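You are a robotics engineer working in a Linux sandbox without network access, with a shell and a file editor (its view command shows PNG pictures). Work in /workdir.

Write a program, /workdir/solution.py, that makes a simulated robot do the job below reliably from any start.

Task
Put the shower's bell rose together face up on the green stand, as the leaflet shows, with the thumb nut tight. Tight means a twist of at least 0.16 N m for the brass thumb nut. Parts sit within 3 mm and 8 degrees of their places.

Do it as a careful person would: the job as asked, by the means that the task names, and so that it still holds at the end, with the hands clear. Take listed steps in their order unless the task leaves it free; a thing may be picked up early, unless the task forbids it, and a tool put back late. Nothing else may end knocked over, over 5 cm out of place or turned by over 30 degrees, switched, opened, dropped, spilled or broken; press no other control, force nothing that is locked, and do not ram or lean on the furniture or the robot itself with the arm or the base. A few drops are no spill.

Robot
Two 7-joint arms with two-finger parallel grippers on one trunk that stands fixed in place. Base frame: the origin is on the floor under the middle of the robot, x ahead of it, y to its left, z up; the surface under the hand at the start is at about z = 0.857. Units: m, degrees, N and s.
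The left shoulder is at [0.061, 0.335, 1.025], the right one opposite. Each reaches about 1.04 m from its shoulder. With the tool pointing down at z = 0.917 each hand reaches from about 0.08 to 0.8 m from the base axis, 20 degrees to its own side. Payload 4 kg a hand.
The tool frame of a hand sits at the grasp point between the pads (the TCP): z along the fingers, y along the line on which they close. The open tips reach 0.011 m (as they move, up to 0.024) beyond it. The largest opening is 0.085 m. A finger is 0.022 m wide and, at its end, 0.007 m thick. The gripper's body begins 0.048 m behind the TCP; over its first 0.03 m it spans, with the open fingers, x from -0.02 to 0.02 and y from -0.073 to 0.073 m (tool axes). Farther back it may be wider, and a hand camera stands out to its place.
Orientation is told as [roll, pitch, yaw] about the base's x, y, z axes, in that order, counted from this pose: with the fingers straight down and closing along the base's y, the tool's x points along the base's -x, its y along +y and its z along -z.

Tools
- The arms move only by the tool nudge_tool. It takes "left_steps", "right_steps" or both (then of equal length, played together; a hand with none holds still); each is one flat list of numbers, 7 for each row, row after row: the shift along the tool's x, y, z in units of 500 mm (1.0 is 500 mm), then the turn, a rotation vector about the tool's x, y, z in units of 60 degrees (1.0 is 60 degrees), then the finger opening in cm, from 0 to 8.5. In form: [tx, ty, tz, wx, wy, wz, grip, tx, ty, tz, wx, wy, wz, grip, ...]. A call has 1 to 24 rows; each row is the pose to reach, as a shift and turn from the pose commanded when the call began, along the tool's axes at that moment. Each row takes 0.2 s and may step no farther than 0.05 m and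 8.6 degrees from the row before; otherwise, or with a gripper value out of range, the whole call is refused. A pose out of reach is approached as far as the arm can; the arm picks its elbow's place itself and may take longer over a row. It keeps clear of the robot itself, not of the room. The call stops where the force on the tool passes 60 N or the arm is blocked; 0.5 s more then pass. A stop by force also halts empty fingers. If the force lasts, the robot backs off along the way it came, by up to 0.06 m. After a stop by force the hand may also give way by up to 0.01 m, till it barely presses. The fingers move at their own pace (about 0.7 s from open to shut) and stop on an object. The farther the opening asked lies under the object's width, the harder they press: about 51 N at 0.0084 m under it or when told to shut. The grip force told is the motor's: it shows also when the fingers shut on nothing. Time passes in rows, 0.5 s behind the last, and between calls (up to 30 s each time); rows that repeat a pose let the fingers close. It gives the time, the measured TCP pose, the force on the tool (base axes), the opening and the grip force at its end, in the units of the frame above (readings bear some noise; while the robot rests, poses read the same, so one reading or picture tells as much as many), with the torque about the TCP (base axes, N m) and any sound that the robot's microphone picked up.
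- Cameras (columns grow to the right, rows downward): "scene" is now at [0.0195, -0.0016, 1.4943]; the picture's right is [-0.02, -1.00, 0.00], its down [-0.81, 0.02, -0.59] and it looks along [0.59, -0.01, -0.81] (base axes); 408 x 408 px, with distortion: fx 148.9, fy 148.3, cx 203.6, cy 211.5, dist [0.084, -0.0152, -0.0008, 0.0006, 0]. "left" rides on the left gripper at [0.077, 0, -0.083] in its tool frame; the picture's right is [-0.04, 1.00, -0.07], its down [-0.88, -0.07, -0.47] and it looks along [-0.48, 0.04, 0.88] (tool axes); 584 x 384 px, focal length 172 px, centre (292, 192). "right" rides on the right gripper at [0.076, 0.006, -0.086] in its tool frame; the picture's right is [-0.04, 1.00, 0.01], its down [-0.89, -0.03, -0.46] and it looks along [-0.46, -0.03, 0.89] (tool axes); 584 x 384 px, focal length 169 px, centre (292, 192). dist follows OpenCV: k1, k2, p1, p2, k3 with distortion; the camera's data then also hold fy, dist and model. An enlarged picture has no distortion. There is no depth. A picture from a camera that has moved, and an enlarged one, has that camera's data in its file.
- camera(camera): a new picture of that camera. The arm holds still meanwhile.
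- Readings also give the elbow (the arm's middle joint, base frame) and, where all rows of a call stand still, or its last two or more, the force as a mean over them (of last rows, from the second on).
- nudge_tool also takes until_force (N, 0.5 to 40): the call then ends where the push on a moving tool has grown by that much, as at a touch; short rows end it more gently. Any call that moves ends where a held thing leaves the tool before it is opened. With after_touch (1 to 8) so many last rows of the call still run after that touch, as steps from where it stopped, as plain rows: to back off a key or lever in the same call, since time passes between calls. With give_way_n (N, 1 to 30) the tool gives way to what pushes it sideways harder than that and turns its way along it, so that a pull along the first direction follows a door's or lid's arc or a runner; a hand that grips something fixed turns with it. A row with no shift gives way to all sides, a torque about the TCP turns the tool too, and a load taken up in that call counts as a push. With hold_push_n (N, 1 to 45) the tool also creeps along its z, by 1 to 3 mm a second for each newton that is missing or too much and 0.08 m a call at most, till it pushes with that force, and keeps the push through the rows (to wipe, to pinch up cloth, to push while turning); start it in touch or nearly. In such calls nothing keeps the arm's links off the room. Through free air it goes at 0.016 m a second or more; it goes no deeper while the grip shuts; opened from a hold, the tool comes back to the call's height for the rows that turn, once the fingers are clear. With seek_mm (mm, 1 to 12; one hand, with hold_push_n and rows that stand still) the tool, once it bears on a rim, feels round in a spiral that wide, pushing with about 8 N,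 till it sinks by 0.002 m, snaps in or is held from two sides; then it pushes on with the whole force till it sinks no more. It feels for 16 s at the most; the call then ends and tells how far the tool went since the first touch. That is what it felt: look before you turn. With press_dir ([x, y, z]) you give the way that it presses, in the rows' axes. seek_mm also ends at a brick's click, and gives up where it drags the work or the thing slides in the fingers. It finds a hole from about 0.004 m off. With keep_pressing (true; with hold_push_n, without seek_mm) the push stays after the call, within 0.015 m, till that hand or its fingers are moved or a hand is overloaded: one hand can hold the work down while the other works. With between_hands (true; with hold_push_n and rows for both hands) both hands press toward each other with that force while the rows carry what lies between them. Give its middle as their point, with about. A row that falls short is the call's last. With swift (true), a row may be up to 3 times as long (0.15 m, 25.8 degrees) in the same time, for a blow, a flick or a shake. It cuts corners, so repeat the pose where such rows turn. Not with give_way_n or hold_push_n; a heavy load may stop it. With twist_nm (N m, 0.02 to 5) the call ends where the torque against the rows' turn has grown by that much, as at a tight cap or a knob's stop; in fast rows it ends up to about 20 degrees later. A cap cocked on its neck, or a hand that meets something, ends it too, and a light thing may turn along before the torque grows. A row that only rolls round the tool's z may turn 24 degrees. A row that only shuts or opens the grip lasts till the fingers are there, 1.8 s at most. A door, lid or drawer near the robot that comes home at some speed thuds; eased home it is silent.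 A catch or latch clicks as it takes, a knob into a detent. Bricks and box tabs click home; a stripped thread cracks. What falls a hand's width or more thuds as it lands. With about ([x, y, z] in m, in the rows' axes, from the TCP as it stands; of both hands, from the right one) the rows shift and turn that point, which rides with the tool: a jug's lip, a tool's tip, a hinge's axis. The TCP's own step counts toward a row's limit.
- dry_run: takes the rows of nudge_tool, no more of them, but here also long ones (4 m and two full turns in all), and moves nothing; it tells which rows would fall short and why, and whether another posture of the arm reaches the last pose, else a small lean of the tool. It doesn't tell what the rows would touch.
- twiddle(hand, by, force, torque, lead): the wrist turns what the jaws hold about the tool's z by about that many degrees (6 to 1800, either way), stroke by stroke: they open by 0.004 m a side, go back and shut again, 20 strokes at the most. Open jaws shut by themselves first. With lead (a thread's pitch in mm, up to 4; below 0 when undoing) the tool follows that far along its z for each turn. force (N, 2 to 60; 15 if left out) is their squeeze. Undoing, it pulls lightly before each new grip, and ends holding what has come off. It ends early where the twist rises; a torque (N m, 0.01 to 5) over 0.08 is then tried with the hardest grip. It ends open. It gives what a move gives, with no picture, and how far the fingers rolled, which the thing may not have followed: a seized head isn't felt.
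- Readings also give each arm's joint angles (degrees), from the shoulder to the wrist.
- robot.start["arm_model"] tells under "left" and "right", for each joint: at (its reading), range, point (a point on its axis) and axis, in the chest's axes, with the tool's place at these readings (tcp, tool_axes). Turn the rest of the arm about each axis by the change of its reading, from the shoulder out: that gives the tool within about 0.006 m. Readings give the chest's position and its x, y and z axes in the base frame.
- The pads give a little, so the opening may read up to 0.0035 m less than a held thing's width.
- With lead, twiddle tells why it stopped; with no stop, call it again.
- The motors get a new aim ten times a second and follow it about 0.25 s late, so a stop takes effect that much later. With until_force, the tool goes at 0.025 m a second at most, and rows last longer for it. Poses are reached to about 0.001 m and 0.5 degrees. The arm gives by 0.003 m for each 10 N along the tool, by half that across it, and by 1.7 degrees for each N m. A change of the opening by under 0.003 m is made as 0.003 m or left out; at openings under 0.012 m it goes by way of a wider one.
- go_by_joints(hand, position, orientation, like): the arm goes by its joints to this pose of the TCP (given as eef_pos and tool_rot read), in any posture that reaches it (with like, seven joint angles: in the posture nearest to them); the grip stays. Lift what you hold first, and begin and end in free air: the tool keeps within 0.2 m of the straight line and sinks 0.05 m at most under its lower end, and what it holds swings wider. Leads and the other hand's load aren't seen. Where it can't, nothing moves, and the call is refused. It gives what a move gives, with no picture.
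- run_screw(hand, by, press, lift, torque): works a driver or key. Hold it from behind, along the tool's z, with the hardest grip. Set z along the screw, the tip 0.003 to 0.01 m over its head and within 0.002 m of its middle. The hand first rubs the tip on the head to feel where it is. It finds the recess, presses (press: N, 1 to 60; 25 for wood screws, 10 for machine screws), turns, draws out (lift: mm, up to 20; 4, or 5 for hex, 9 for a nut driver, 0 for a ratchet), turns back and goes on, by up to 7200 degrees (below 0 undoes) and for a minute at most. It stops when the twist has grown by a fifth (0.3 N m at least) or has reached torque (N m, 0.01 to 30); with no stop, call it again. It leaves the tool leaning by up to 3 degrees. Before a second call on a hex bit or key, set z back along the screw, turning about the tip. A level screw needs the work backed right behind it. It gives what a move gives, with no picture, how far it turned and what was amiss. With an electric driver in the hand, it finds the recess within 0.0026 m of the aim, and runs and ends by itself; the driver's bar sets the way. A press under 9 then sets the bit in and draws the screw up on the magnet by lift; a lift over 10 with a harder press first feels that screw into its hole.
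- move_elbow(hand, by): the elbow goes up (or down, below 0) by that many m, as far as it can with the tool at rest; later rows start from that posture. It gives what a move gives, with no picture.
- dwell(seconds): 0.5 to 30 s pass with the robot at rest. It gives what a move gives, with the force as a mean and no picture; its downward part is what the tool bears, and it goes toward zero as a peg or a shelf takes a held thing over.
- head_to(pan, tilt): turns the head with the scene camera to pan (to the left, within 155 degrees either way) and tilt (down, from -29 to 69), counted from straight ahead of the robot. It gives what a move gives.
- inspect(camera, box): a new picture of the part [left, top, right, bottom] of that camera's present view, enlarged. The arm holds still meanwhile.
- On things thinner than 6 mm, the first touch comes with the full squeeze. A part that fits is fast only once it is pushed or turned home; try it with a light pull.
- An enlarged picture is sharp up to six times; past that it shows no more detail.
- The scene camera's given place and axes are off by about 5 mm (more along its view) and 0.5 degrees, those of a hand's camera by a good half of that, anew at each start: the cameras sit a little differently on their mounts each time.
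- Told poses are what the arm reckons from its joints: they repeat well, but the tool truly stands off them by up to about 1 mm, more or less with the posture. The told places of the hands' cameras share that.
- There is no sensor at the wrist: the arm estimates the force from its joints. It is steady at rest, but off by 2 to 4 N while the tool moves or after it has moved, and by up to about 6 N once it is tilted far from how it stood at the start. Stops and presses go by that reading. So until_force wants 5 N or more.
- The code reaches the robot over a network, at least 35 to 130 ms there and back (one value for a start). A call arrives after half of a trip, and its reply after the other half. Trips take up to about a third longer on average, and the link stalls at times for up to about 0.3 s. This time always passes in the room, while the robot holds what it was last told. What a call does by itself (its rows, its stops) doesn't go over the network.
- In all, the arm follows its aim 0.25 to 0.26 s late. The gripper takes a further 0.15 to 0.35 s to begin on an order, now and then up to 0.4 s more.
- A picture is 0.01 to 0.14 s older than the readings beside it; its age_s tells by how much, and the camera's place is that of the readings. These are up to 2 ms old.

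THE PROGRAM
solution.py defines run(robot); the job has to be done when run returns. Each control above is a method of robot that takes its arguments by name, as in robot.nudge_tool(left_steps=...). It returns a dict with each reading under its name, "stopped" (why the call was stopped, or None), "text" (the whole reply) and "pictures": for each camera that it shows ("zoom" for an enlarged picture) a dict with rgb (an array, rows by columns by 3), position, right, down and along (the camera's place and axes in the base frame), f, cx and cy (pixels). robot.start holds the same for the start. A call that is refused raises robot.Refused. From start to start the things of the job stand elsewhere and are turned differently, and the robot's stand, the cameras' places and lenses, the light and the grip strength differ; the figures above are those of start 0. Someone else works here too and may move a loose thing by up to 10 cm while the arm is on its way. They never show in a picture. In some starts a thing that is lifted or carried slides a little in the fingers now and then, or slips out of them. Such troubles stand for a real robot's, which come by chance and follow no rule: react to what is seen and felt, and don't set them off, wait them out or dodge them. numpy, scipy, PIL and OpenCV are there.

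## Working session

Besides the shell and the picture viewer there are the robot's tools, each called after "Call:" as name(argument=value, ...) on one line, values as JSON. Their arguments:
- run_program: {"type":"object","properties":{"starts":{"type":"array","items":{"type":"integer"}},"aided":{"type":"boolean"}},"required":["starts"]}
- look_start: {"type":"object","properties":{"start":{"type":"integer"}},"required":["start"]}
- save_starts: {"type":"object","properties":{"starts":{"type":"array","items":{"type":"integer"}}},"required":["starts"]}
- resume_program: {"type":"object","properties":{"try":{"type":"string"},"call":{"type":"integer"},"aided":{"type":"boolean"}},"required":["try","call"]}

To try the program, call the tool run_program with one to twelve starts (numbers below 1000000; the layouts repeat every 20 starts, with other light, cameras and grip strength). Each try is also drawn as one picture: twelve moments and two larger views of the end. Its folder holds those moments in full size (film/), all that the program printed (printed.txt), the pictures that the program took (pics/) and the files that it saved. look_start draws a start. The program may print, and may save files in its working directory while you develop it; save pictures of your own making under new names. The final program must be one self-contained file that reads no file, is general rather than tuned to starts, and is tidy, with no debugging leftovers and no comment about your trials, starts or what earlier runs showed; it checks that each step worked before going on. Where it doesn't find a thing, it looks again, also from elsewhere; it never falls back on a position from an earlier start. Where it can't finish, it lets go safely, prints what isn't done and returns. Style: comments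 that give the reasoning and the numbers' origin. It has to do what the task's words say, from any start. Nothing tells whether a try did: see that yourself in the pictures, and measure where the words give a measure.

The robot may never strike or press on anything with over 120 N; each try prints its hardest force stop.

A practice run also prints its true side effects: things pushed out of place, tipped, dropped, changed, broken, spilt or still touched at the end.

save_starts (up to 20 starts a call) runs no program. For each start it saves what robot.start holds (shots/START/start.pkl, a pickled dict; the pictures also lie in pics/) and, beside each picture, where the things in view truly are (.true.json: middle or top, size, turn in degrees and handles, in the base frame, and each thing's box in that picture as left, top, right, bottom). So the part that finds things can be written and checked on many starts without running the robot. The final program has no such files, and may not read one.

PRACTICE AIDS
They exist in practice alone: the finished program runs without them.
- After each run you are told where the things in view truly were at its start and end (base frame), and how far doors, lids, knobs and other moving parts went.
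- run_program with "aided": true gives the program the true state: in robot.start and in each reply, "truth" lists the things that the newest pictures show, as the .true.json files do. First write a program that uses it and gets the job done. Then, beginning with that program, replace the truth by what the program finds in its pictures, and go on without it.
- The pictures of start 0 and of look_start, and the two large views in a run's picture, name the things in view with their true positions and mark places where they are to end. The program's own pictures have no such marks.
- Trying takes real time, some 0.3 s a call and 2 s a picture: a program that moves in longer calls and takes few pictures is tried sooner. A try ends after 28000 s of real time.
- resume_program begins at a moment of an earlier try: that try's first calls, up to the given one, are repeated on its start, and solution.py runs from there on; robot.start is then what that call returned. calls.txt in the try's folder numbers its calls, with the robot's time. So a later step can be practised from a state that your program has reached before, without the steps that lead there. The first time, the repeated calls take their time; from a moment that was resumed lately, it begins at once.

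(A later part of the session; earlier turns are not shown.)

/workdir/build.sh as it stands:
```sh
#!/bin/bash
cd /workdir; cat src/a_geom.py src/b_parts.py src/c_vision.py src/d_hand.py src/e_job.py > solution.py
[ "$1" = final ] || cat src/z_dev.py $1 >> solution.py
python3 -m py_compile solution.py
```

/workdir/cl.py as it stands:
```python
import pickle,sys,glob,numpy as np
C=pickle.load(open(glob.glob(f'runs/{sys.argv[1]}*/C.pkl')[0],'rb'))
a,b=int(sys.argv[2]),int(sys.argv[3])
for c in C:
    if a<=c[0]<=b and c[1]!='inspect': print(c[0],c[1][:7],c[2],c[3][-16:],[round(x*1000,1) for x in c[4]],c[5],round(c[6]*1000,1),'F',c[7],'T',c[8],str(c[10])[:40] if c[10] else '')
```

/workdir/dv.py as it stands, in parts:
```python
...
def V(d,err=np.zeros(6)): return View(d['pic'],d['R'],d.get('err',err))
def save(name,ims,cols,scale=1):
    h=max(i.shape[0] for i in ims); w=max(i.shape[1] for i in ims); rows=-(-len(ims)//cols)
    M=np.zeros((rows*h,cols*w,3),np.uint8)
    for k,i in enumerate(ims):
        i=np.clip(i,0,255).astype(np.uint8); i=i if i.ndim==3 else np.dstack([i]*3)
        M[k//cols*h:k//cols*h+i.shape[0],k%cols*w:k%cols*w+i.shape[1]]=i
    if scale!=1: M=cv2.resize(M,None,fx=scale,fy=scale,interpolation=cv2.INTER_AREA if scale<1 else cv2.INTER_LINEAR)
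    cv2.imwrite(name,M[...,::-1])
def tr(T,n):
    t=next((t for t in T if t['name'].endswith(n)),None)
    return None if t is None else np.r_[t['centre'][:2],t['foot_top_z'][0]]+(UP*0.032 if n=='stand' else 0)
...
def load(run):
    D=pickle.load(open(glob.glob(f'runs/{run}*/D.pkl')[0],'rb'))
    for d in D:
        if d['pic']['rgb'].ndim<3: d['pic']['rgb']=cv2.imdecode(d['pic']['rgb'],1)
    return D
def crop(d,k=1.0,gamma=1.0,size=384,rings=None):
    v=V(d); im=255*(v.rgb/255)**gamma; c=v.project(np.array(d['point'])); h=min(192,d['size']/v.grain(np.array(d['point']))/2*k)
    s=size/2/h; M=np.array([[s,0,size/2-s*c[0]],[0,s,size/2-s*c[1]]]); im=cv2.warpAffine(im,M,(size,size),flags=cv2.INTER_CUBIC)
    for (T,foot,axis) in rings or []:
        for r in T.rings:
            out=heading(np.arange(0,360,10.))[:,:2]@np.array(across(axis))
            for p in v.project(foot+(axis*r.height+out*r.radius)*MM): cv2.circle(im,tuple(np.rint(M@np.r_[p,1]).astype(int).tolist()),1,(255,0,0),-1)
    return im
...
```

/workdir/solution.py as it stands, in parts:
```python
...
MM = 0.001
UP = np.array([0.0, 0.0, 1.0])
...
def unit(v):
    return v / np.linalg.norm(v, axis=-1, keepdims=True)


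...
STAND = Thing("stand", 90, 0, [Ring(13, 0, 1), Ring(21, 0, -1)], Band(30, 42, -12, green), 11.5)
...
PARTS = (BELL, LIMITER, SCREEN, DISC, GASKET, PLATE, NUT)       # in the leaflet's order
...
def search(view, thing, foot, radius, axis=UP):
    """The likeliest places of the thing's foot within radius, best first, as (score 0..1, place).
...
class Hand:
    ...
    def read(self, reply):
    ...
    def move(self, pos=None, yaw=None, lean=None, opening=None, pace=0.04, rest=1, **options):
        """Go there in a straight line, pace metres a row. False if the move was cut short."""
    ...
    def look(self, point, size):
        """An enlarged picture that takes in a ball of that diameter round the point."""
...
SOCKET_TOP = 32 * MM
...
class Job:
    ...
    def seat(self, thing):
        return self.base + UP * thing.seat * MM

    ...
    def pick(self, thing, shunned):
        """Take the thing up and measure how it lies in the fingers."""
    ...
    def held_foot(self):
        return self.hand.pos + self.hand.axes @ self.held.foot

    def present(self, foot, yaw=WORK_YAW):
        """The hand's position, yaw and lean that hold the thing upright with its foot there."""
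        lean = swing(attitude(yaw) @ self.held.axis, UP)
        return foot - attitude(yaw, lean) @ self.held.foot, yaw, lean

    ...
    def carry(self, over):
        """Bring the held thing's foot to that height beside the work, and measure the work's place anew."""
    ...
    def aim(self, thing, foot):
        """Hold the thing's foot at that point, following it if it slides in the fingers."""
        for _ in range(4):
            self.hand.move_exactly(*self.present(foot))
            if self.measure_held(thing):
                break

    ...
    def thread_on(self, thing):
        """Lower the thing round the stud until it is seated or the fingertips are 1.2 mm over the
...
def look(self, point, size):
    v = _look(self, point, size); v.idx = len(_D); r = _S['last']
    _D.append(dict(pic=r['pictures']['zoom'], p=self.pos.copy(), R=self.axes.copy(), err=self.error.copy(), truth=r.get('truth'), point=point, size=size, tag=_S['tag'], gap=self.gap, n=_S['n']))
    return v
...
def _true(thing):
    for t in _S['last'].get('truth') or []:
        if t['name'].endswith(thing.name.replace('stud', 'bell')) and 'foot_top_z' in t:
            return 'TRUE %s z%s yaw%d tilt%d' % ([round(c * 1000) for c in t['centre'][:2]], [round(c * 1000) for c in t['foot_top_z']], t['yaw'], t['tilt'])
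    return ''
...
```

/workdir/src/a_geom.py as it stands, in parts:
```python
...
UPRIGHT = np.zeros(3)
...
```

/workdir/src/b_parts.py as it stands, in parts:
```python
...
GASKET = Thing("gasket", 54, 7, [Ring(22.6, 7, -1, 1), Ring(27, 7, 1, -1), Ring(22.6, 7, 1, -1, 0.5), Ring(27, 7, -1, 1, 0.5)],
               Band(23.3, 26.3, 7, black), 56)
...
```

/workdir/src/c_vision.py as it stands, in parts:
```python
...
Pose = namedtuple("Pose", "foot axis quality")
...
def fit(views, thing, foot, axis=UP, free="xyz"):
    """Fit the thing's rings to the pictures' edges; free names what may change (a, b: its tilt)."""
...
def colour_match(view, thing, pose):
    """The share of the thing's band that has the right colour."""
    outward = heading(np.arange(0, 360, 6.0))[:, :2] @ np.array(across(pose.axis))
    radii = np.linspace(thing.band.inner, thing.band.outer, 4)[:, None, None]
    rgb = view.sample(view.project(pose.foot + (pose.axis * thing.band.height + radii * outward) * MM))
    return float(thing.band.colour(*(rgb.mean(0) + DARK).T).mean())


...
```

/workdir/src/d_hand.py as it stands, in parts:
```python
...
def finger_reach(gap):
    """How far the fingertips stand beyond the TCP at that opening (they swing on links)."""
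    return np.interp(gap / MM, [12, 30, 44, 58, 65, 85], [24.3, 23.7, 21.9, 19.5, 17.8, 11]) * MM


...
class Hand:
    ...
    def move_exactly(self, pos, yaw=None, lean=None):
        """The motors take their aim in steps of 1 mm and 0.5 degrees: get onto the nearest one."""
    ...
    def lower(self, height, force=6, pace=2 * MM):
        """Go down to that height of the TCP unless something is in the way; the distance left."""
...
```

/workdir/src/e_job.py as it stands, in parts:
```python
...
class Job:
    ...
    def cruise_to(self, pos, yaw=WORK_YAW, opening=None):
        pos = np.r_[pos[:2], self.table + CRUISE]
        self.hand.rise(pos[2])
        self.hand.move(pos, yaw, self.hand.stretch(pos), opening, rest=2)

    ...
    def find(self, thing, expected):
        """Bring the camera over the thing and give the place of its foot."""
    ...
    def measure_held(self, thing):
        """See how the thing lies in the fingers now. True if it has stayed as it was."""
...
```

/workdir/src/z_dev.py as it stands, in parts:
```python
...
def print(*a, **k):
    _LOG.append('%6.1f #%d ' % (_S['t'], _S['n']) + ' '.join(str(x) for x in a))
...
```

```bash
cd /workdir && awk '/>> \/pick:gasket joints/{f=1} f' runs/025_start41/log.txt | cut -c1-190 | grep -v ">> " | head -48; python3 cl.py runs/025_start41 176 192
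```

```text
 225.4 #168       search v47 gasket r 15 [(0.53, '[344.6 199.7 871.5]'), (0.45, '[346.6 196.3 871.5]')]
 225.4 #168       rec v47 gasket Pose([343.5 200.2 871.4] ax[0. 0.] q0.82) TRUE [344, 200] z[871, 878] yaw-174 tilt0
 225.4 #168 << find gasket [343.5 200.2 871.4] gap 85.3  
 225.4 #169 grasp (np.float64(9.0), np.int64(-90))
 231.1 #172       search v49 gasket r 5 [(0.6, '[343.5 200.2 871.4]'), (0.49, '[343.5 198.8 871.4]')]
 231.1 #172       rec v49 gasket Pose([343.2 200.1 871.1] ax[0.1 0.1] q0.82) TRUE [344, 200] z[871, 878] yaw-174 tilt0
 237.8 #177       search v50 gasket r 10 [(0.49, '[342.6 198.5 896.2]'), (0.23, '[345.3 199.2 896.2]')]
 237.8 #177       rec v50 gasket Pose([342.9 198.8 896.5] ax[-0.3  0.1] q0.67) TRUE [343, 199] z[897, 904] yaw-175 tilt0
 237.8 #177 << measure_held gasket False gap 6.5 Pose([-0.9 23.3 25. ] ax[-0.   0.2] q0.66) 
 237.8 #177 << pick gasket None gap 6.5  
 242.8 #180       search v51 spreader disc r 12 [(0.71, '[ 350.7 -135.7  933. ]'), (0.39, '[ 352.9 -140.6  933. ]')]
 242.8 #180       rec v51 disc Pose([ 350.6 -135.5  933. ] ax[0. 0.] q0.85) TRUE [351, -136] z[932, 947] yaw-179 tilt0
 242.8 #180 << carry  None gap 6.5  
 247.4 #185       search v52 gasket r 10 [(0.5, '[ 350.7 -136.   953.4]'), (0.3, '[ 350.  -131.2  953.4]')]
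 247.4 #185       rec v52 gasket Pose([ 350.8 -136.1  952.8] ax[-0.4  0. ] q0.71) TRUE [351, -136] z[953, 961] yaw-175 tilt0
 247.4 #185 << measure_held gasket True gap 6.5 Pose([-0.9 23.4 25.4] ax[-0.   0.2] q0.69) 
 249.1 #186 << thread_on gasket True gap 6.5  foot 60.0
 254.2 #189 << put gasket None gap 16.0  
 258.5 #194       search v53 gasket r 8 [(0.16, '[ 350.7 -133.7  942. ]'), (0.09, '[ 354.7 -129.6  942. ]')]
 258.5 #194       rec v53 gasket None 
 258.5 #194       search v54 gasket r 8 [(0.13, '[ 352. -135.  942.]'), (0.11, '[ 344.6 -131.6  942. ]')]
 258.5 #194       rec v54 gasket None 
 258.5 #194 seated gasket None
 258.5 #194 << is_seated gasket False gap 85.3  
 277.1 #205 << centre_gasket  None gap 73.2  
 283.1 #210       search v55 gasket r 8 [(0.16, '[ 350.7 -133.7  942. ]'), (0.09, '[ 354.7 -129.6  942. ]')]
 283.1 #210       rec v55 gasket None 
 283.1 #210       search v56 gasket r 8 [(0.12, '[ 352. -135.  942.]'), (0.11, '[ 344.6 -131.6  942. ]')]
 283.1 #210       rec v56 gasket None 
 283.1 #210 seated gasket None
 283.1 #210 << is_seated gasket False gap 85.3  
 303.1 #221 << centre_gasket  None gap 73.2  
 308.0 #226       search v57 gasket r 8 [(0.16, '[ 350.7 -133.7  942. ]'), (0.1, '[ 354.7 -129.6  942. ]')]
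 308.0 #226       rec v57 gasket None 
 308.0 #226       search v58 gasket r 8 [(0.12, '[ 352.  -134.3  942. ]'), (0.11, '[ 344.6 -131.   942. ]')]
 308.0 #226       rec v58 gasket None 
 308.0 #226 seated gasket None
 308.0 #226 << is_seated gasket False gap 85.3  
 309.8 #228       search v59 gasket r 15 [(0.11, '[ 350.7 -135.   942. ]'), (0.07, '[ 362.1 -136.4  942. ]')]
 309.8 #228       rec v59 gasket None TRUE [440, -138] z[865, 872] yaw-180 tilt0
 309.8 #228       search v59 gasket r 15 [(0.11, '[ 350.7 -135.   942. ]'), (0.07, '[ 362.1 -136.4  942. ]')]
 309.8 #228       rec v59 gasket None TRUE [440, -138] z[865, 872] yaw-180 tilt0
 311.4 #230       search v60 gasket r 140 [(0.29, '[ 435.9 -137.2  871.5]'), (0.14, '[ 321.  -106.   871.5]')]
 311.4 #230       search v60 gasket r 140 [(0.29, '[ 429.2 -135.   885.5]'), (0.15, '[ 325.  -105.   885.5]')]
 311.4 #230       search v60 gasket r 140 [(0.3, '[ 240.6 -185.   946. ]'), (0.22, '[ 244. -214.  946.]')]
 314.0 #232       search v61 gasket r 15 [(0.03, '[ 233.2 -174.2  946. ]'), (0.02, '[ 246.7 -171.5  946. ]')]
 314.0 #232       rec v61 gasket None 
 314.0 #232       search v61 gasket r 15 [(0.03, '[ 233.2 -174.2  946. ]'), (0.02, '[ 246.7 -171.5  946. ]')]Traceback (most recent call last):
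  File "/workdir/cl.py", line 2, in <module>
    C=pickle.load(open(glob.glob(f'runs/{sys.argv[1]}*/C.pkl')[0],'rb'))
                       ~~~~~~~~~~~~~~~~~~~~~~~~~~~~~~~~~~~~~~~^^^
IndexError: list index out of range
```

```bash
cd /workdir && cat > t3.py <<'E'
from dv import *
D=load('025_start52')
ims=[]
for i in (55,56,57,67):
    d=D[i]; v=V(d); t=tr(d['truth'],'gasket'); 
    p=fit([v],GASKET,np.array([0.4416,-0.2542,0.9432]),free='xy'); print(i,d['tag'],p,colour_match(v,GASKET,p))
    ims.append(crop(d,gamma=0.8))
save('pics/m.png',ims,4)
E
python3 t3.py
```

```text
55 /pick:plate Pose(foot=array([ 0.4416, -0.2542,  0.9432]), axis=array([0., 0., 1.]), quality=0.0) 0.9846153259277344
56 /pick:plate/measure_held:plate Pose(foot=array([ 0.4416, -0.2542,  0.9432]), axis=array([0., 0., 1.]), quality=0.0) 1.0
57 /put:plate/carry Pose(foot=array([ 0.4412, -0.2538,  0.9432]), axis=array([0., 0., 1.]), quality=0.4166666666666667) 1.0
67 /put:plate/carry Pose(foot=array([ 0.441 , -0.2536,  0.9432]), axis=array([0., 0., 1.]), quality=0.4388888888888889) 1.0
```

View /workdir/pics/m.png

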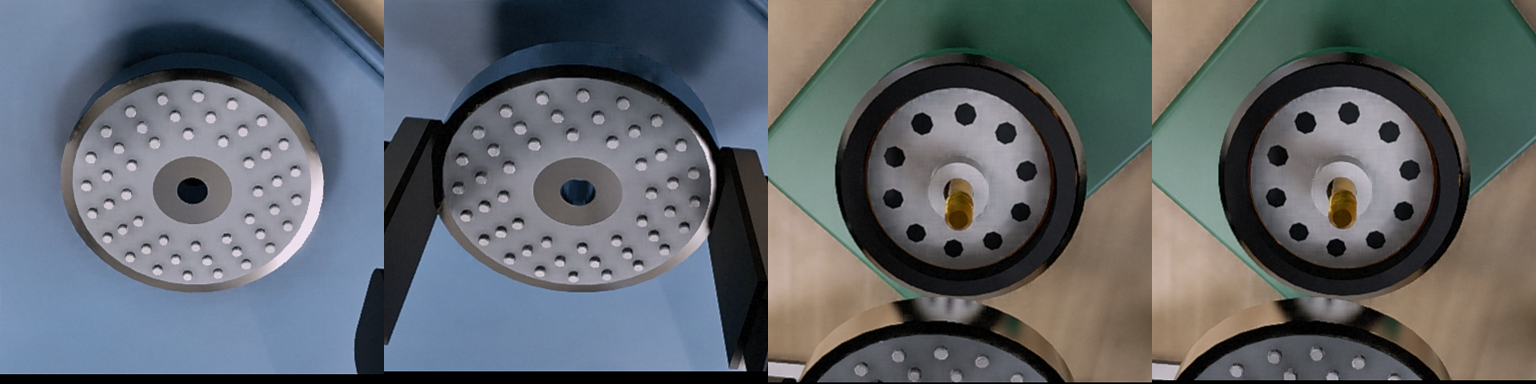

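```bash
cd /workdir && python3 cl.py 025_start41 183 193; python3 cl.py 025_start41 249 256; grep -n "rec v.* gasket None TRUE" runs/024_start41/log.txt runs/02[0-3]*start41/log.txt | head -4; grep -n "gasket" runs/02[0-3]*start41/log.txt | tail -5 | cut -c1-200; ls runs/025_start41 runs/025_start41/film; sed -n 186,192p runs/025_start41/calls.txt
```

```text
183 nudge_t 246.4 /put:gasket [327.5, -134.0, 978.2] [0.2, 0.0, -89.9] 6.5 F [-0.3, -0.2, 1.5] T [-0.06, 0.1, -0.01] 
184 nudge_t 247.4 /put:gasket [327.3, -135.1, 978.3] [0.2, 0.0, -89.9] 6.5 F [-0.1, 0.3, 1.5] T [-0.01, 0.05, -0.03] 
186 nudge_t 249.1 thread_on:gasket [327.4, -135.0, 971.3] [0.2, 0.0, -89.9] 6.5 F [-1.2, 2.1, 1.0] T [-0.34, -0.14, 0.01] 
187 nudge_t 250.9 /put:gasket [327.3, -135.1, 971.4] [0.2, 0.0, -89.9] 12.0 F [-1.1, 2.2, 0.9] T [-0.36, -0.13, 0.02] 
188 nudge_t 252.6 /put:gasket [326.3, -135.0, 971.4] [0.2, 0.0, -89.9] 16.0 F [-0.4, 2.3, 1.5] T [-0.5, -0.14, -0.07] 
189 nudge_t 254.2 /put:gasket [326.3, -134.7, 981.9] [0.2, 0.0, -89.9] 16.0 F [-0.1, 2.4, -0.3] T [-0.44, -0.13, -0.09] 
190 nudge_t 255.2 is_seated:gasket [325.8, -135.3, 1005.4] [0.2, 0.0, -89.9] 16.0 F [0.6, 1.7, -0.7] T [-0.21, -0.01, -0.12] 
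191 nudge_t 256.9 is_seated:gasket [351.0, -136.0, 1005.3] [0.1, 0.0, -89.8] 85.3 F [-0.4, 1.5, 0.1] T [-0.26, -0.3, 0.08] 
193 nudge_t 258.5 is_seated:gasket [396.1, -180.7, 1005.5] [0.1, 0.0, -89.8] 85.3 F [-0.5, 0.9, 0.6] T [-0.2, -0.12, 0.04] 
250 nudge_t 337.1 thread_on:gasket [375.0, -134.9, 971.3] [0.2, -0.2, -89.8] 6.5 F [0.4, 2.3, 2.3] T [-0.33, 0.11, 0.06] 
251 nudge_t 338.8 /put:gasket [375.0, -134.9, 971.4] [0.2, -0.2, -89.8] 12.0 F [0.3, 2.2, 2.3] T [-0.32, 0.1, 0.04] 
252 nudge_t 340.4 /put:gasket [375.9, -134.9, 971.6] [0.2, -0.2, -89.8] 16.0 F [-0.2, 1.7, 2.5] T [-0.28, 0.01, 0.1] 
253 nudge_t 342.0 /put:gasket [376.4, -135.1, 981.5] [0.2, -0.2, -89.8] 16.0 F [0.1, 1.5, -0.2] T [-0.26, -0.03, -0.11] 
254 nudge_t 343.0 is_seated:gasket [376.2, -135.5, 1005.5] [0.3, -0.2, -89.8] 16.0 F [0.1, 2.0, 0.8] T [-0.41, -0.1, -0.11] 
255 nudge_t 344.7 is_seated:gasket [351.2, -135.2, 1005.5] [0.4, -0.1, -89.9] 85.3 F [1.4, 1.4, -0.1] T [-0.32, 0.1, -0.13] 
runs/024_start41/log.txt:220: 326.0 #231       rec v59 gasket None TRUE [411, -134] z[885, 892] yaw-177 tilt0
runs/024_start41/log.txt:222: 326.0 #231       rec v59 gasket None TRUE [411, -134] z[885, 892] yaw-177 tilt0
runs/021_start41/log.txt:211: 223.1 #189       fit [v53] gasket xyz Pose([ 350.4 -136.8  943.9] ax[0. 0.] q0.16) 
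runs/021_start41/log.txt:212: 223.1 #189       fit [v53] gasket xyz Pose([ 351.5 -134.2  943.7] ax[0. 0.] q0.15) 
runs/021_start41/log.txt:213: 223.1 #189       fit [v53,v54] gasket xyzab Pose([ 350.8 -133.5  942.1] ax[-0.1 -0.1] q0.30) 
runs/021_start41/log.txt:214: 223.1 #189 seated gasket [0.4 1.8 0. ] [-0.1 -0.1] 0.3
runs/021_start41/log.txt:215: 223.1 #189 << is_seated gasket True gap 85.3
runs/025_start41:
C.pkl
D.pkl
calls.txt
film
film.png
log.txt
pics
printed.txt
solution.py

runs/025_start41/film:
00_0s.png
01_38s.png
02_75s.png
03_126s.png
04_176s.png
05_244s.png
06_334s.png
07_458s.png
08_628s.png
09_782s.png
10_916s.png
11_1068s.png
186 249.1 s nudge_tool
187 250.9 s nudge_tool
188 252.6 s nudge_tool
189 254.2 s nudge_tool
190 255.2 s nudge_tool
191 256.9 s nudge_tool
192 257.0 s inspect
```

```bash
cd /workdir && sed -n 1,30p src/x_hand.py | cut -c1-200; ls runs | tail -22; python3 cl.py 025_start52 196 206; grep -n "<< calibrate\|fit_camera" runs/025_start41/log.txt | cut -c1-200; tail -30 runs/022*/solution.py | cut -c1-220
```

```text
import pickle
np.set_printoptions(precision=4,suppress=True,linewidth=160)
def truth(r,name):
    return next((t for t in r['truth'] if t['name'].endswith(name)),None)
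def tip(gap): return np.interp(gap,[0,.012,.021,.030,.044,.058,.065,.085],[.0243,.0243,.0241,.0237,.0219,.0195,.0178,.011])
class Hand:
    def __init__(s,robot,side):
        s.robot=robot; s.side=side; s.take(robot.start); s.sync(); s.grip=round(s.gap*100,1) if s.r[side+'_grip_force']<3 else max(0,s.gap*100-0.9); s.grip=min(s.grip,8.5); s.err=np.zeros(6)
        p=robot.start['pictures'].get(side) or robot.camera(camera=side)['pictures'][side]
        s.pic0={k:p[k] for k in ('f','cx','cy')}; s.mt=s.R.T@(p['position']-s.p); s.mA=s.R.T@np.stack([p['right'],p['down'],p['along']],1)
    def take(s,r,tag=None):
        s.r=r
        s.p=np.array(r[s.side+'_eef_pos']); a=r[s.side+'_tool_rot']; s.R=attitude(a[2],a[1],a[0]); s.F=np.array(r[s.side+'_force']); s.T=np.array(r[s.side+'_torque']); s.gap=r[s.side+'_finger_gap']
        if tag is not None: print(tag,'t',r['t'],'at',s.p,a,'F',s.F,'T',s.T,'gap',s.gap,r[s.side+'_grip_force'],[l for l in r['text'].split('\n') if not l.startswith(('t:','left_','right_','chest','he
        return r
    def sync(s): s.cp=s.p.copy(); s.cR=s.R.copy()
    def move(s,p=None,R=None,grip=None,step=0.045,hold=0,astep=8.0,tag=None,**kw):
        p=s.cp if p is None else np.array(p,float); R=s.cR if R is None else R
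        if grip is not None: s.grip=float(np.clip(grip,0,8.5))
        while True:
            d=s.cR.T@(p-s.cp); w=Rotation.from_matrix(s.cR.T@R).as_rotvec(degrees=True)
            n=max(1,int(np.ceil(max(np.linalg.norm(d)/step,np.linalg.norm(w)/astep))))
            m=min(n,24-hold)
            rows=[list(d*k/n/0.5)+list(w*k/n/60)+[s.grip] for k in range(1,m+1)]
            if m==n: rows+=[rows[-1]]*hold
            r=s.take(s.robot.nudge_tool(**{s.side+'_steps':[float(v) for row in rows for v in row]},**kw),tag)
            s.cp=s.cp+s.cR@d*m/n; s.cR=s.cR@Rotation.from_rotvec(w*m/n,degrees=True).as_matrix()
            if r['stopped'] or 'hold_push_n' in kw or 'out of reach' in r['text']:
                if tag is None: s.take(r,'!!')
019_start33
019_start38
020_start33
020_start38
020_start41
021_start41
021_start42
021_start43
021_start44
021_start46
021_start47
021_start48
021_start49
021_start50
021_start51
022_start41
023_start0
024_start41
024_start48
025_start41
025_start48
025_start52
197 nudge_t 252.9 /centre_gasket [441.1, -253.9, 1006.6] [0.0, -0.1, -89.9] 73.2 F [-1.5, 0.2, -0.1] T [0.08, -0.09, 0.05] 
198 nudge_t 254.1 /centre_gasket [440.9, -253.8, 976.8] [-0.1, -0.1, -89.9] 73.2 F [-1.4, -1.1, 1.8] T [0.08, -0.14, 0.17] 
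199 nudge_t 255.1 /centre_gasket [442.3, -253.0, 976.9] [-0.1, -0.1, -89.9] 73.2 F [-1.6, -0.4, 2.4] T [-0.1, -0.19, 0.16] 
200 nudge_t 256.0 /centre_gasket [442.0, -254.0, 977.1] [-0.1, -0.1, -89.9] 73.2 F [-1.2, -0.4, 2.0] T [-0.12, -0.19, 0.2] 
201 nudge_t 257.6 /centre_gasket [441.0, -254.2, 969.1] [-0.1, -0.1, -89.9] 73.2 F [-1.4, -0.5, 0.5] T [0.19, -0.08, 0.17] 
202 nudge_t 259.1 /centre_gasket [441.0, -254.2, 969.0] [-0.1, -0.1, -89.9] 53.2 F [-1.3, -0.1, 1.0] T [0.17, -0.09, 0.18] 
203 nudge_t 260.6 /centre_gasket [441.0, -254.2, 969.0] [-0.1, -0.1, -89.9] 73.2 F [-1.2, -0.2, 0.9] T [0.17, -0.08, 0.18] 
204 nudge_t 261.6 /centre_gasket [441.2, -253.6, 1007.3] [0.0, -0.1, -89.8] 73.2 F [-1.7, -0.5, 0.5] T [-0.06, -0.25, -0.06] 
205 nudge_t 264.9 /centre_gasket [441.5, -254.0, 1006.5] [0.1, 0.0, -179.9] 73.2 F [-1.5, 0.1, 0.2] T [-0.1, -0.06, 0.03] 
206 nudge_t 266.1 /centre_gasket [441.8, -254.1, 976.7] [0.1, 0.0, -179.9] 73.2 F [-0.9, 0.2, 0.7] T [0.11, 0.02, 0.08] 
14:  38.4 #25 << fit_camera  [Pose([ 350.7 -135.7  893.8] ax[0. 0.] q1.00),[ 1.2  2.2  0.   2.1 -2.   1.3]]   
15:  52.7 #32 << calibrate  None gap 27.2  
import numpy as np
def run(robot):
    out=[]
    def yaws():
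        r=robot.inspect(camera='right',box=[200,150,384,300])
        return ' '.join('%s %d z%d'%(t['name'].split()[-1],t['yaw'],t['foot_top_z'][0]*1000) for t in r['truth'] if t['name'].split()[-1] in('stand','bell','nut') and 'foot_top_z' in t)
    def st(r): return '%s %s gap%.1f F%s T%s j7 %.0f %s'%([round(x*1000,1) for x in r['right_eef_pos']],r['right_tool_rot'][2],r['right_finger_gap']*1000,r['right_force'],r['right_torque'][2],r['right_joint angles'][6],s
    def roll(deg,grip,n=1,rest=0,**k):
        rows=[[0,0,0,0,0,deg*(i+1)/n/60,grip] for i in range(n)]+[[0,0,0,0,0,deg/60,grip]]*rest
        return robot.nudge_tool(right_steps=np.ravel(rows).tolist(),**k)
    out.append(yaws())
    for k in range(3):
        r=robot.twiddle(hand='right',by=1800,force=15,torque=0.06,lead=1.0)
        out.append('twiddle t%.0f %s %s %s'%(r['t'],r.get('fingers rolled'),r.get('strokes'),st(r)))
        if r['stopped']: break
    out.append(yaws())
    j7=r['right_joint angles'][6]
    back=-(80-j7)
    while back<-1:
        d=max(back,-160); r=roll(d,3.5,n=10); back-=d
    out.append('back '+st(r))
    r=roll(0,0,rest=3); out.append('shut '+st(r))
    r=roll(0,0,n=12,hold_push_n=15,keep_pressing=True); out.append('push '+st(r)+yaws())
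    for k in range(22):
        r=roll(3,0,n=3,rest=3,hold_push_n=15,keep_pressing=True); out.append('%d '%(3*k+3)+st(r)+' '+yaws())
        if abs(r['right_torque'][2])>0.9: break
    open('log.txt','w').write('\n'.join(out))
```

```bash
cd /workdir && grep -n ">> /pick:gasket joints" runs/025_start41/log.txt | head -1; cat > mkres.py <<'E'
# usage: mkres.py RUN hookfile nstack -> builds a solution.py that restores the Job's state and runs hook(job)
import sys,re,subprocess
from dv import *
run,hook,n=sys.argv[1],sys.argv[2],int(sys.argv[3])
D=load(run); err=D[-1]['err']
log=open(glob.glob(f'runs/{run}*/log.txt')[0]).read()
top=np.array([float(x) for x in re.search(r'fit_camera\s+\[Pose\(\[([^\]]*)\]',log).group(1).split()])*MM
base=top-UP*(err[2]+11.5*MM)
T=next(d['truth'] for d in D if 'note_places' in d['tag'])
places={p.name:tr(T,p.name).tolist() for p in PARTS}
open('src/x_res.py','w').write(open(hook).read()+f'''
def _run(robot):
    st = dict(robot.start); st['pictures'] = {{s: robot.camera(camera=s)['pictures'][s] for s in ('left', 'right')}}
    st['arm_model'] = dict(left=dict(point=[0, [0.0609, 0.3353, 0]], axis=[[0, 0, -1]]), right=dict(point=[0, [0.0627, -0.3346, 0]], axis=[[0, 0, 1]]))
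    robot.start = st
    job = Job(robot); job.hand.error = np.array({err.tolist()}); job.base = np.array({base.tolist()}); job.table = job.seat(STAND)[2] - SOCKET_TOP
    job.places = {{k: np.array(v) for k, v in {places}.items()}}; job.holder = job.places['bell']; job.stack += PARTS[:{n}]
    hook(job)
''')
subprocess.run(['./build.sh','src/x_res.py'])
E
cat > src/h1.py <<'E'

def hook(job):
    hand = job.hand
    def see(tag):
        hand.look(job.base + UP * 0.065, 0.12); print('XX', tag, 'v%d' % (len(_D) - 1), (hand.pos / MM).round(1), 'gap %.1f' % (hand.gap / MM), _true(GASKET))
    job.pick(GASKET, [])
    job.carry(job.base[2] + 0.1)
    hand.move(*job.present(job.base + UP * 0.1), pace=0.02, rest=0)
    job.aim(GASKET, job.base + UP * 0.067); job.thread_on(GASKET); see('low')
    away = unit((hand.pos - job.held_foot()) * [1, 1, 0] + 1e-9)
    hand.move(opening=hand.gap + 5 * MM, rest=3); see('open')
    hand.move(hand.aim[:3] + away * 1.5 * MM, opening=16 * MM, rest=4); see('open more')
    for k in range(3):
        hand.move(hand.aim[:3] + UP * 4 * MM, pace=2.5 * MM, rest=0); see('up')
    hand.move(hand.aim[:3] + UP * 20 * MM, pace=0.02, rest=1); see('up')
E
python3 mkres.py 025_start41 src/h1.py 4
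```

```text
167: 222.3 #166 >> /pick:gasket joints [ 42.  11.  22. 103.  -4.  67.  71.]
```

Call:
resume_program(try="025_start41", call=166, aided=true)

```text
start 41: the program ran to its end; ended at 257 s after 35 calls; force stops 0; side effects: rose gasket is still touched; picture: runs/026_start41/film.png
truly, at the start (base frame, m): green holding stand middle [0.351, -0.135, 0.881], turned -10.0 degrees; chrome bell middle [0.369, 0.007, 0.911], turned -112.0 degrees; green flow limiter middle [0.291, 0.008, 0.876], turned -58.0 degrees; yellow grit screen middle [0.262, 0.118, 0.876], turned -128.0 degrees; white spreader disc middle [0.277, 0.171, 0.879], turned -169.0 degrees; black rubber gasket middle [0.344, 0.2, 0.875], turned -174.0 degrees; grey nozzle plate middle [0.338, 0.089, 0.876], turned 51.0 degrees; brass thumb nut middle [0.262, 0.074, 0.879], turned -16.0 degrees; mini shower gel bottle flip top middle [0.511, -0.161, 0.94], turned to -0.0 degrees (shut 0.0, open 150.0); mini shower gel bottle flip top middle [0.514, -0.21, 0.94], turned to -0.0 degrees (shut 0.0, open 150.0); mini shower gel bottle flip top middle [0.521, -0.259, 0.94], turned to -0.0 degrees (shut 0.0, open 150.0); mini shower gel bottle middle [0.512, -0.161, 0.9], turned -84.0 degrees; mini shower gel bottle middle [0.515, -0.21, 0.9], turned -84.0 degrees; mini shower gel bottle middle [0.522, -0.259, 0.9], turned -84.0 degrees; empty bulb box middle [0.554, 0.302, 0.943], turned -93.0 degrees; comb middle [0.488, 0.17, 0.868], turned 100.0 degrees
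truly, at the end (base frame, m): 
truly, parts that move: mini shower gel bottle flip top turns from 0 (shut) to 150 (open) degrees: -0 at the start, -0 to -0 on the way, -0 at the end; mini shower gel bottle flip top turns from 0 (shut) to 150 (open) degrees: -0 at the start, -0 to -0 on the way, -0 at the end; mini shower gel bottle flip top turns from 0 (shut) to 150 (open) degrees: -0 at the start, -0 to -0 on the way, -0 at the end; left top bench drawer slides from 0 (shut) to 400 (open) mm: 0 at the start, 0 to 0 on the way, 0 at the end; mini shower gel bottle flip top turns from 0 (shut) to 150 (open) degrees: -0 at the start, -0 to -0 on the way, -0 at the end
```

```bash
cd /workdir; grep XX runs/026_start41/log.txt; python3 -c "
from dv import *
D=load('026_start41'); save('pics/m.png',[crop(d,gamma=0.6,k=0.9) for d in D[-7:]],4)"
```

```text
 248.6 #23 XX low v6 [ 326.9 -134.9  970.8] gap 6.7 TRUE [350, -135] z[945, 952] yaw-176 tilt0
 250.5 #25 XX open v7 [ 326.9 -135.   971. ] gap 12.0 TRUE [351, -138] z[945, 953] yaw176 tilt1
 252.3 #27 XX open more v8 [ 325.8 -134.7  970.9] gap 16.0 TRUE [352, -139] z[945, 953] yaw172 tilt1
 253.4 #29 XX up v9 [ 325.7 -135.   974.9] gap 16.0 TRUE [351, -140] z[949, 958] yaw171 tilt1
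 254.6 #31 XX up v10 [ 325.7 -135.1  979. ] gap 16.0 TRUE [351, -140] z[953, 961] yaw171 tilt1
 255.7 #33 XX up v11 [ 325.7 -135.2  983.4] gap 16.0 TRUE [351, -140] z[958, 966] yaw170 tilt1
 257.1 #35 XX up v12 [ 325.1 -134.9 1003. ] gap 16.0 TRUE [350, -140] z[977, 985] yaw170 tilt1
```

View /workdir/pics/m.png

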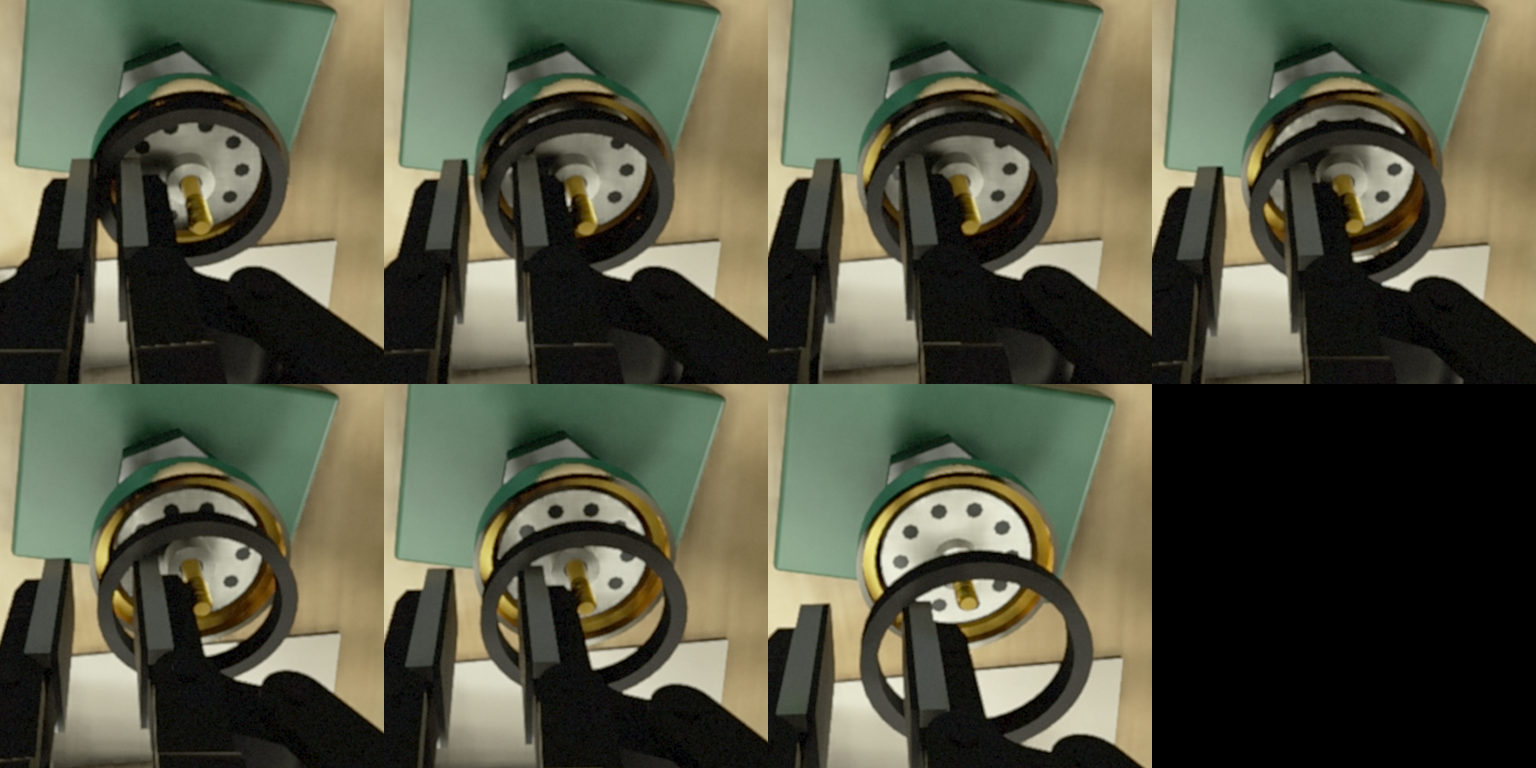

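```bash
cd /workdir && cat > src/h2.py <<'E'

def hook(job):
    hand = job.hand
    def see(tag, p):
        hand.look(p, 0.1); print('XX', tag, 'v%d' % (len(_D) - 1), (hand.pos / MM).round(1), 'gap %.1f' % (hand.gap / MM), _S['last'].get('right_grip_force'), _true(GASKET))
    foot = job.find(GASKET, job.places['gasket'])
    grip = foot + UP * (1.5 * MM + finger_reach(0.052))
    job.cruise_to(grip, -90, 0.063); hand.move_exactly(grip + UP * 0.015, lean=UPRIGHT); hand.lower(grip[2]); see('down', foot)
    for o in (53, 50, 47, 63, 51):
        hand.move(opening=o * MM, rest=3); see('o%d' % o, foot)
    job.held = Pose(hand.axes.T @ (foot - hand.pos), hand.axes.T @ UP, 1.0)
    hand.move(hand.aim[:3] + UP * 25 * MM, pace=0.01); see('up', job.held_foot())
    job.measure_held(GASKET)
    job.carry(job.base[2] + 0.1)
    hand.move(*job.present(job.base + UP * 0.1), pace=0.02, rest=0)
    job.aim(GASKET, job.base + UP * 0.067); job.thread_on(GASKET); see('low', job.held_foot())
    hand.move(opening=hand.gap + 9 * MM, rest=3); see('open', job.held_foot())
    hand.move(hand.aim[:3] + UP * 20 * MM, pace=0.02, rest=1); see('up', job.seat(GASKET))
E
python3 mkres.py 025_start41 src/h2.py 4
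```

```text
(no output)
```

Call:
resume_program(try="025_start41", call=166, aided=true)

```text
start 41: the program ran to its end; ended at 244 s after 22 calls; force stops 0; side effects: none; picture: runs/027_start41/film.png
truly, at the start (base frame, m): green holding stand middle [0.351, -0.135, 0.881], turned -10.0 degrees; chrome bell middle [0.369, 0.007, 0.911], turned -112.0 degrees; green flow limiter middle [0.291, 0.008, 0.876], turned -58.0 degrees; yellow grit screen middle [0.262, 0.118, 0.876], turned -128.0 degrees; white spreader disc middle [0.277, 0.171, 0.879], turned -169.0 degrees; black rubber gasket middle [0.344, 0.2, 0.875], turned -174.0 degrees; grey nozzle plate middle [0.338, 0.089, 0.876], turned 51.0 degrees; brass thumb nut middle [0.262, 0.074, 0.879], turned -16.0 degrees; mini shower gel bottle flip top middle [0.511, -0.161, 0.94], turned to -0.0 degrees (shut 0.0, open 150.0); mini shower gel bottle flip top middle [0.514, -0.21, 0.94], turned to -0.0 degrees (shut 0.0, open 150.0); mini shower gel bottle flip top middle [0.521, -0.259, 0.94], turned to -0.0 degrees (shut 0.0, open 150.0); mini shower gel bottle middle [0.512, -0.161, 0.9], turned -84.0 degrees; mini shower gel bottle middle [0.515, -0.21, 0.9], turned -84.0 degrees; mini shower gel bottle middle [0.522, -0.259, 0.9], turned -84.0 degrees; empty bulb box middle [0.554, 0.302, 0.943], turned -93.0 degrees; comb middle [0.488, 0.17, 0.868], turned 100.0 degrees
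truly, at the end (base frame, m): green holding stand middle [0.351, -0.135, 0.881], turned -10.0 degrees; chrome bell middle [0.351, -0.136, 0.926], turned -132.0 degrees; white spreader disc middle [0.351, -0.136, 0.94], turned -179.0 degrees; black rubber gasket middle [0.344, 0.2, 0.875], turned -174.0 degrees; grey nozzle plate middle [0.338, 0.089, 0.876], turned 51.0 degrees; brass thumb nut middle [0.262, 0.075, 0.879], turned -16.0 degrees; blue parts board middle [0.317, 0.09, 0.871], turned -82.0 degrees; comb middle [0.488, 0.17, 0.868], turned 100.0 degrees; empty bulb box middle [0.554, 0.302, 0.943], turned -93.0 degrees; nail brush middle [0.492, 0.01, 0.88], turned 91.0 degrees; left top bench drawer middle [0.42, 0.032, 0.693], slid to 0.0 (shut 0.0, open 0.4); left second bench drawer middle [0.42, 0.032, 0.515], slid to 0.0 (shut 0.0, open 0.4)
truly, parts that move: mini shower gel bottle flip top turns from 0 (shut) to 150 (open) degrees: -0 at the start, -0 to -0 on the way, -0 at the end; mini shower gel bottle flip top turns from 0 (shut) to 150 (open) degrees: -0 at the start, -0 to -0 on the way, -0 at the end; mini shower gel bottle flip top turns from 0 (shut) to 150 (open) degrees: -0 at the start, -0 to -0 on the way, -0 at the end; left top bench drawer slides from 0 (shut) to 400 (open) mm: 0 at the start, 0 to 0 on the way, 0 at the end; mini shower gel bottle flip top turns from 0 (shut) to 150 (open) degrees: -0 at the start, -0 to -0 on the way, -0 at the end; left second bench drawer slides from 0 (shut) to 400 (open) mm: 0 at the start, 0 to 0 on the way, 0 at the end
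 03, in hook
    job.measure_held(GASKET)
    ~~~~~~~~~~~~~~~~^^^^^^^^
  File "solution.py", line 972, in g
    try: r = f(*a, **k)
             ~^^^^^^^^^
  File "solution.py", line 687, in measure_held
    raise Mishap("it lies badly in the fingers")
<run_path>.Mishap: it lies badly in the fingers
```

```bash
cd /workdir; grep "XX\|<< meas\|!!\|Error\|Mishap" runs/027_start41/log.txt; python3 -c "
from dv import *
D=load('027_start41'); save('pics/m.png',[crop(d,gamma=0.6,k=0.9,size=300) for d in D if d['tag']==''],5)"
```

```text
 232.1 #9 XX down v1 [344.2 200.6 893.3] gap 63.3 None TRUE [344, 200] z[871, 878] yaw-174 tilt0
 234.0 #11 XX o53 v2 [344.2 200.4 893.1] gap 53.5 None TRUE [344, 200] z[872, 879] yaw-174 tilt0
 235.8 #13 XX o50 v3 [344.2 200.4 893.2] gap 50.8 None TRUE [344, 200] z[871, 878] yaw-174 tilt0
 237.7 #15 XX o47 v4 [344.3 200.5 893.5] gap 47.3 None TRUE [344, 200] z[871, 878] yaw-174 tilt0
 239.7 #17 XX o63 v5 [344.2 200.5 893.6] gap 62.8 None TRUE [344, 200] z[871, 878] yaw-174 tilt0
 241.7 #19 XX o51 v6 [344.2 200.5 893.5] gap 51.2 None TRUE [344, 200] z[872, 879] yaw-174 tilt0
 243.4 #21 XX up v7 [343.8 200.1 918.9] gap 50.8 None TRUE [344, 200] z[871, 878] yaw-174 tilt0
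    raise Mishap("it lies badly in the fingers")
<run_path>.Mishap: it lies badly in the fingers
```

View /workdir/pics/m.png

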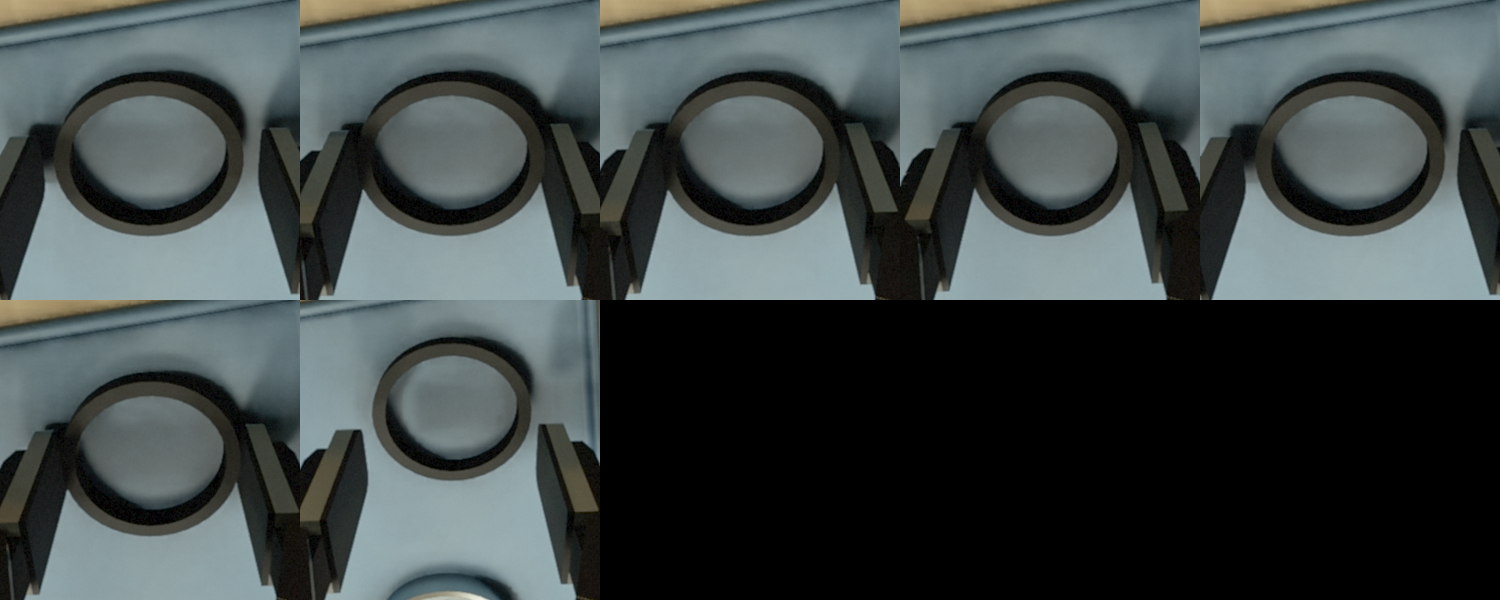

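```bash
cd /workdir && cat > src/h2.py <<'E'

def hook(job):
    hand = job.hand
    def see(tag, p):
        hand.look(p, 0.1); print('XX', tag, 'v%d' % (len(_D) - 1), (hand.pos / MM).round(1), 'gap %.1f' % (hand.gap / MM), _true(GASKET))
    foot = job.find(GASKET, job.places['gasket'])
    grip = foot + UP * (1.5 * MM + finger_reach(0.03))
    job.cruise_to(grip, -90, 0.063); hand.move_exactly(grip + UP * 0.015, lean=UPRIGHT); hand.lower(grip[2]); see('down', foot)
    for o in (44, 38, 30, 0):
        hand.move(opening=o * MM, rest=3); see('o%d' % o, foot)
    job.held = Pose(hand.axes.T @ (foot - hand.pos), hand.axes.T @ UP, 1.0)
    hand.move(hand.aim[:3] + UP * 25 * MM, pace=0.01); see('up', job.held_foot())
    job.carry(job.base[2] + 0.1)
    hand.move(*job.present(job.base + UP * 0.1), pace=0.02, rest=0)
    hand.move_exactly(*job.present(job.base + UP * 0.067)); job.thread_on(GASKET); see('low', job.held_foot())
    hand.move(opening=0.062, rest=3); see('open', job.held_foot())
    hand.move(hand.aim[:3] + UP * 20 * MM, pace=0.02, rest=1); see('up', job.seat(GASKET))
E
python3 mkres.py 025_start41 src/h2.py 4
```

```text
(no output)
```

Call:
resume_program(try="025_start41", call=166, aided=true)

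```text
start 41: the program ran to its end; ended at 259 s after 35 calls; force stops 1, the hardest at 62 N; side effects: none; picture: runs/028_start41/film.png
truly, at the start (base frame, m): green holding stand middle [0.351, -0.135, 0.881], turned -10.0 degrees; chrome bell middle [0.369, 0.007, 0.911], turned -112.0 degrees; green flow limiter middle [0.291, 0.008, 0.876], turned -58.0 degrees; yellow grit screen middle [0.262, 0.118, 0.876], turned -128.0 degrees; white spreader disc middle [0.277, 0.171, 0.879], turned -169.0 degrees; black rubber gasket middle [0.344, 0.2, 0.875], turned -174.0 degrees; grey nozzle plate middle [0.338, 0.089, 0.876], turned 51.0 degrees; brass thumb nut middle [0.262, 0.074, 0.879], turned -16.0 degrees; mini shower gel bottle flip top middle [0.511, -0.161, 0.94], turned to -0.0 degrees (shut 0.0, open 150.0); mini shower gel bottle flip top middle [0.514, -0.21, 0.94], turned to -0.0 degrees (shut 0.0, open 150.0); mini shower gel bottle flip top middle [0.521, -0.259, 0.94], turned to -0.0 degrees (shut 0.0, open 150.0); mini shower gel bottle middle [0.512, -0.161, 0.9], turned -84.0 degrees; mini shower gel bottle middle [0.515, -0.21, 0.9], turned -84.0 degrees; mini shower gel bottle middle [0.522, -0.259, 0.9], turned -84.0 degrees; empty bulb box middle [0.554, 0.302, 0.943], turned -93.0 degrees; comb middle [0.488, 0.17, 0.868], turned 100.0 degrees
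truly, at the end (base frame, m): 
truly, parts that move: mini shower gel bottle flip top turns from 0 (shut) to 150 (open) degrees: -0 at the start, -0 to -0 on the way, -0 at the end; mini shower gel bottle flip top turns from 0 (shut) to 150 (open) degrees: -0 at the start, -0 to -0 on the way, -0 at the end; mini shower gel bottle flip top turns from 0 (shut) to 150 (open) degrees: -0 at the start, -0 to -0 on the way, -0 at the end; left top bench drawer slides from 0 (shut) to 400 (open) mm: 0 at the start, 0 to 0 on the way, 0 at the end; mini shower gel bottle flip top turns from 0 (shut) to 150 (open) degrees: -0 at the start, -0 to -0 on the way, -0 at the end; left second bench drawer slides from 0 (shut) to 400 (open) mm: 0 at the start, 0 to 0 on the way, 0 at the end
```

```bash
cd /workdir; grep "XX\|<< meas\|!!\|Error\|Mishap" runs/028_start41/log.txt; python3 -c "
from dv import *
D=load('028_start41'); save('pics/m.png',[crop(d,gamma=0.6,k=0.9,size=300) for d in D if d['tag']==''],5)"
```

```text
 233.1 #10 XX down v1 [343.3 200.3 896.9] gap 63.3 TRUE [344, 200] z[871, 878] yaw-174 tilt0
 235.0 #12 XX o44 v2 [343.5 200.9 900.4] gap 44.5 TRUE [344, 201] z[871, 878] yaw-174 tilt0
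 237.0 #14 XX o38 v3 [342.7 200.8 901.1] gap 37.5 TRUE [345, 200] z[871, 878] yaw-174 tilt0
 238.9 #16 XX o30 v4 [342.2 200.7 901.7] gap 30.0 TRUE [345, 201] z[871, 878] yaw-174 tilt0
 240.9 #18 XX o0 v5 [341.1 202.4 902.3] gap 0.0 TRUE [360, 202] z[871, 878] yaw-174 tilt0
 242.4 #20 XX up v6 [343.6 200.7 922.4] gap 0.0 TRUE [360, 202] z[871, 878] yaw-174 tilt0
 254.7 #30 !! nudge_tool  ['stopped in row 3 (right hand): the force on the tool passed its limit at 62 N (the readings are from after the stop); the commanded pose is now the measured one'] [0.3505, -0.1323, 0.9898]
 254.7 #31 XX low v8 [ 350.5 -132.3  989.8] gap 2.7 
 257.0 #33 XX open v9 [ 349.8 -132.9  988.4] gap 62.5 
 258.4 #35 XX up v10 [ 350.  -133.2 1008.8] gap 62.5 
```

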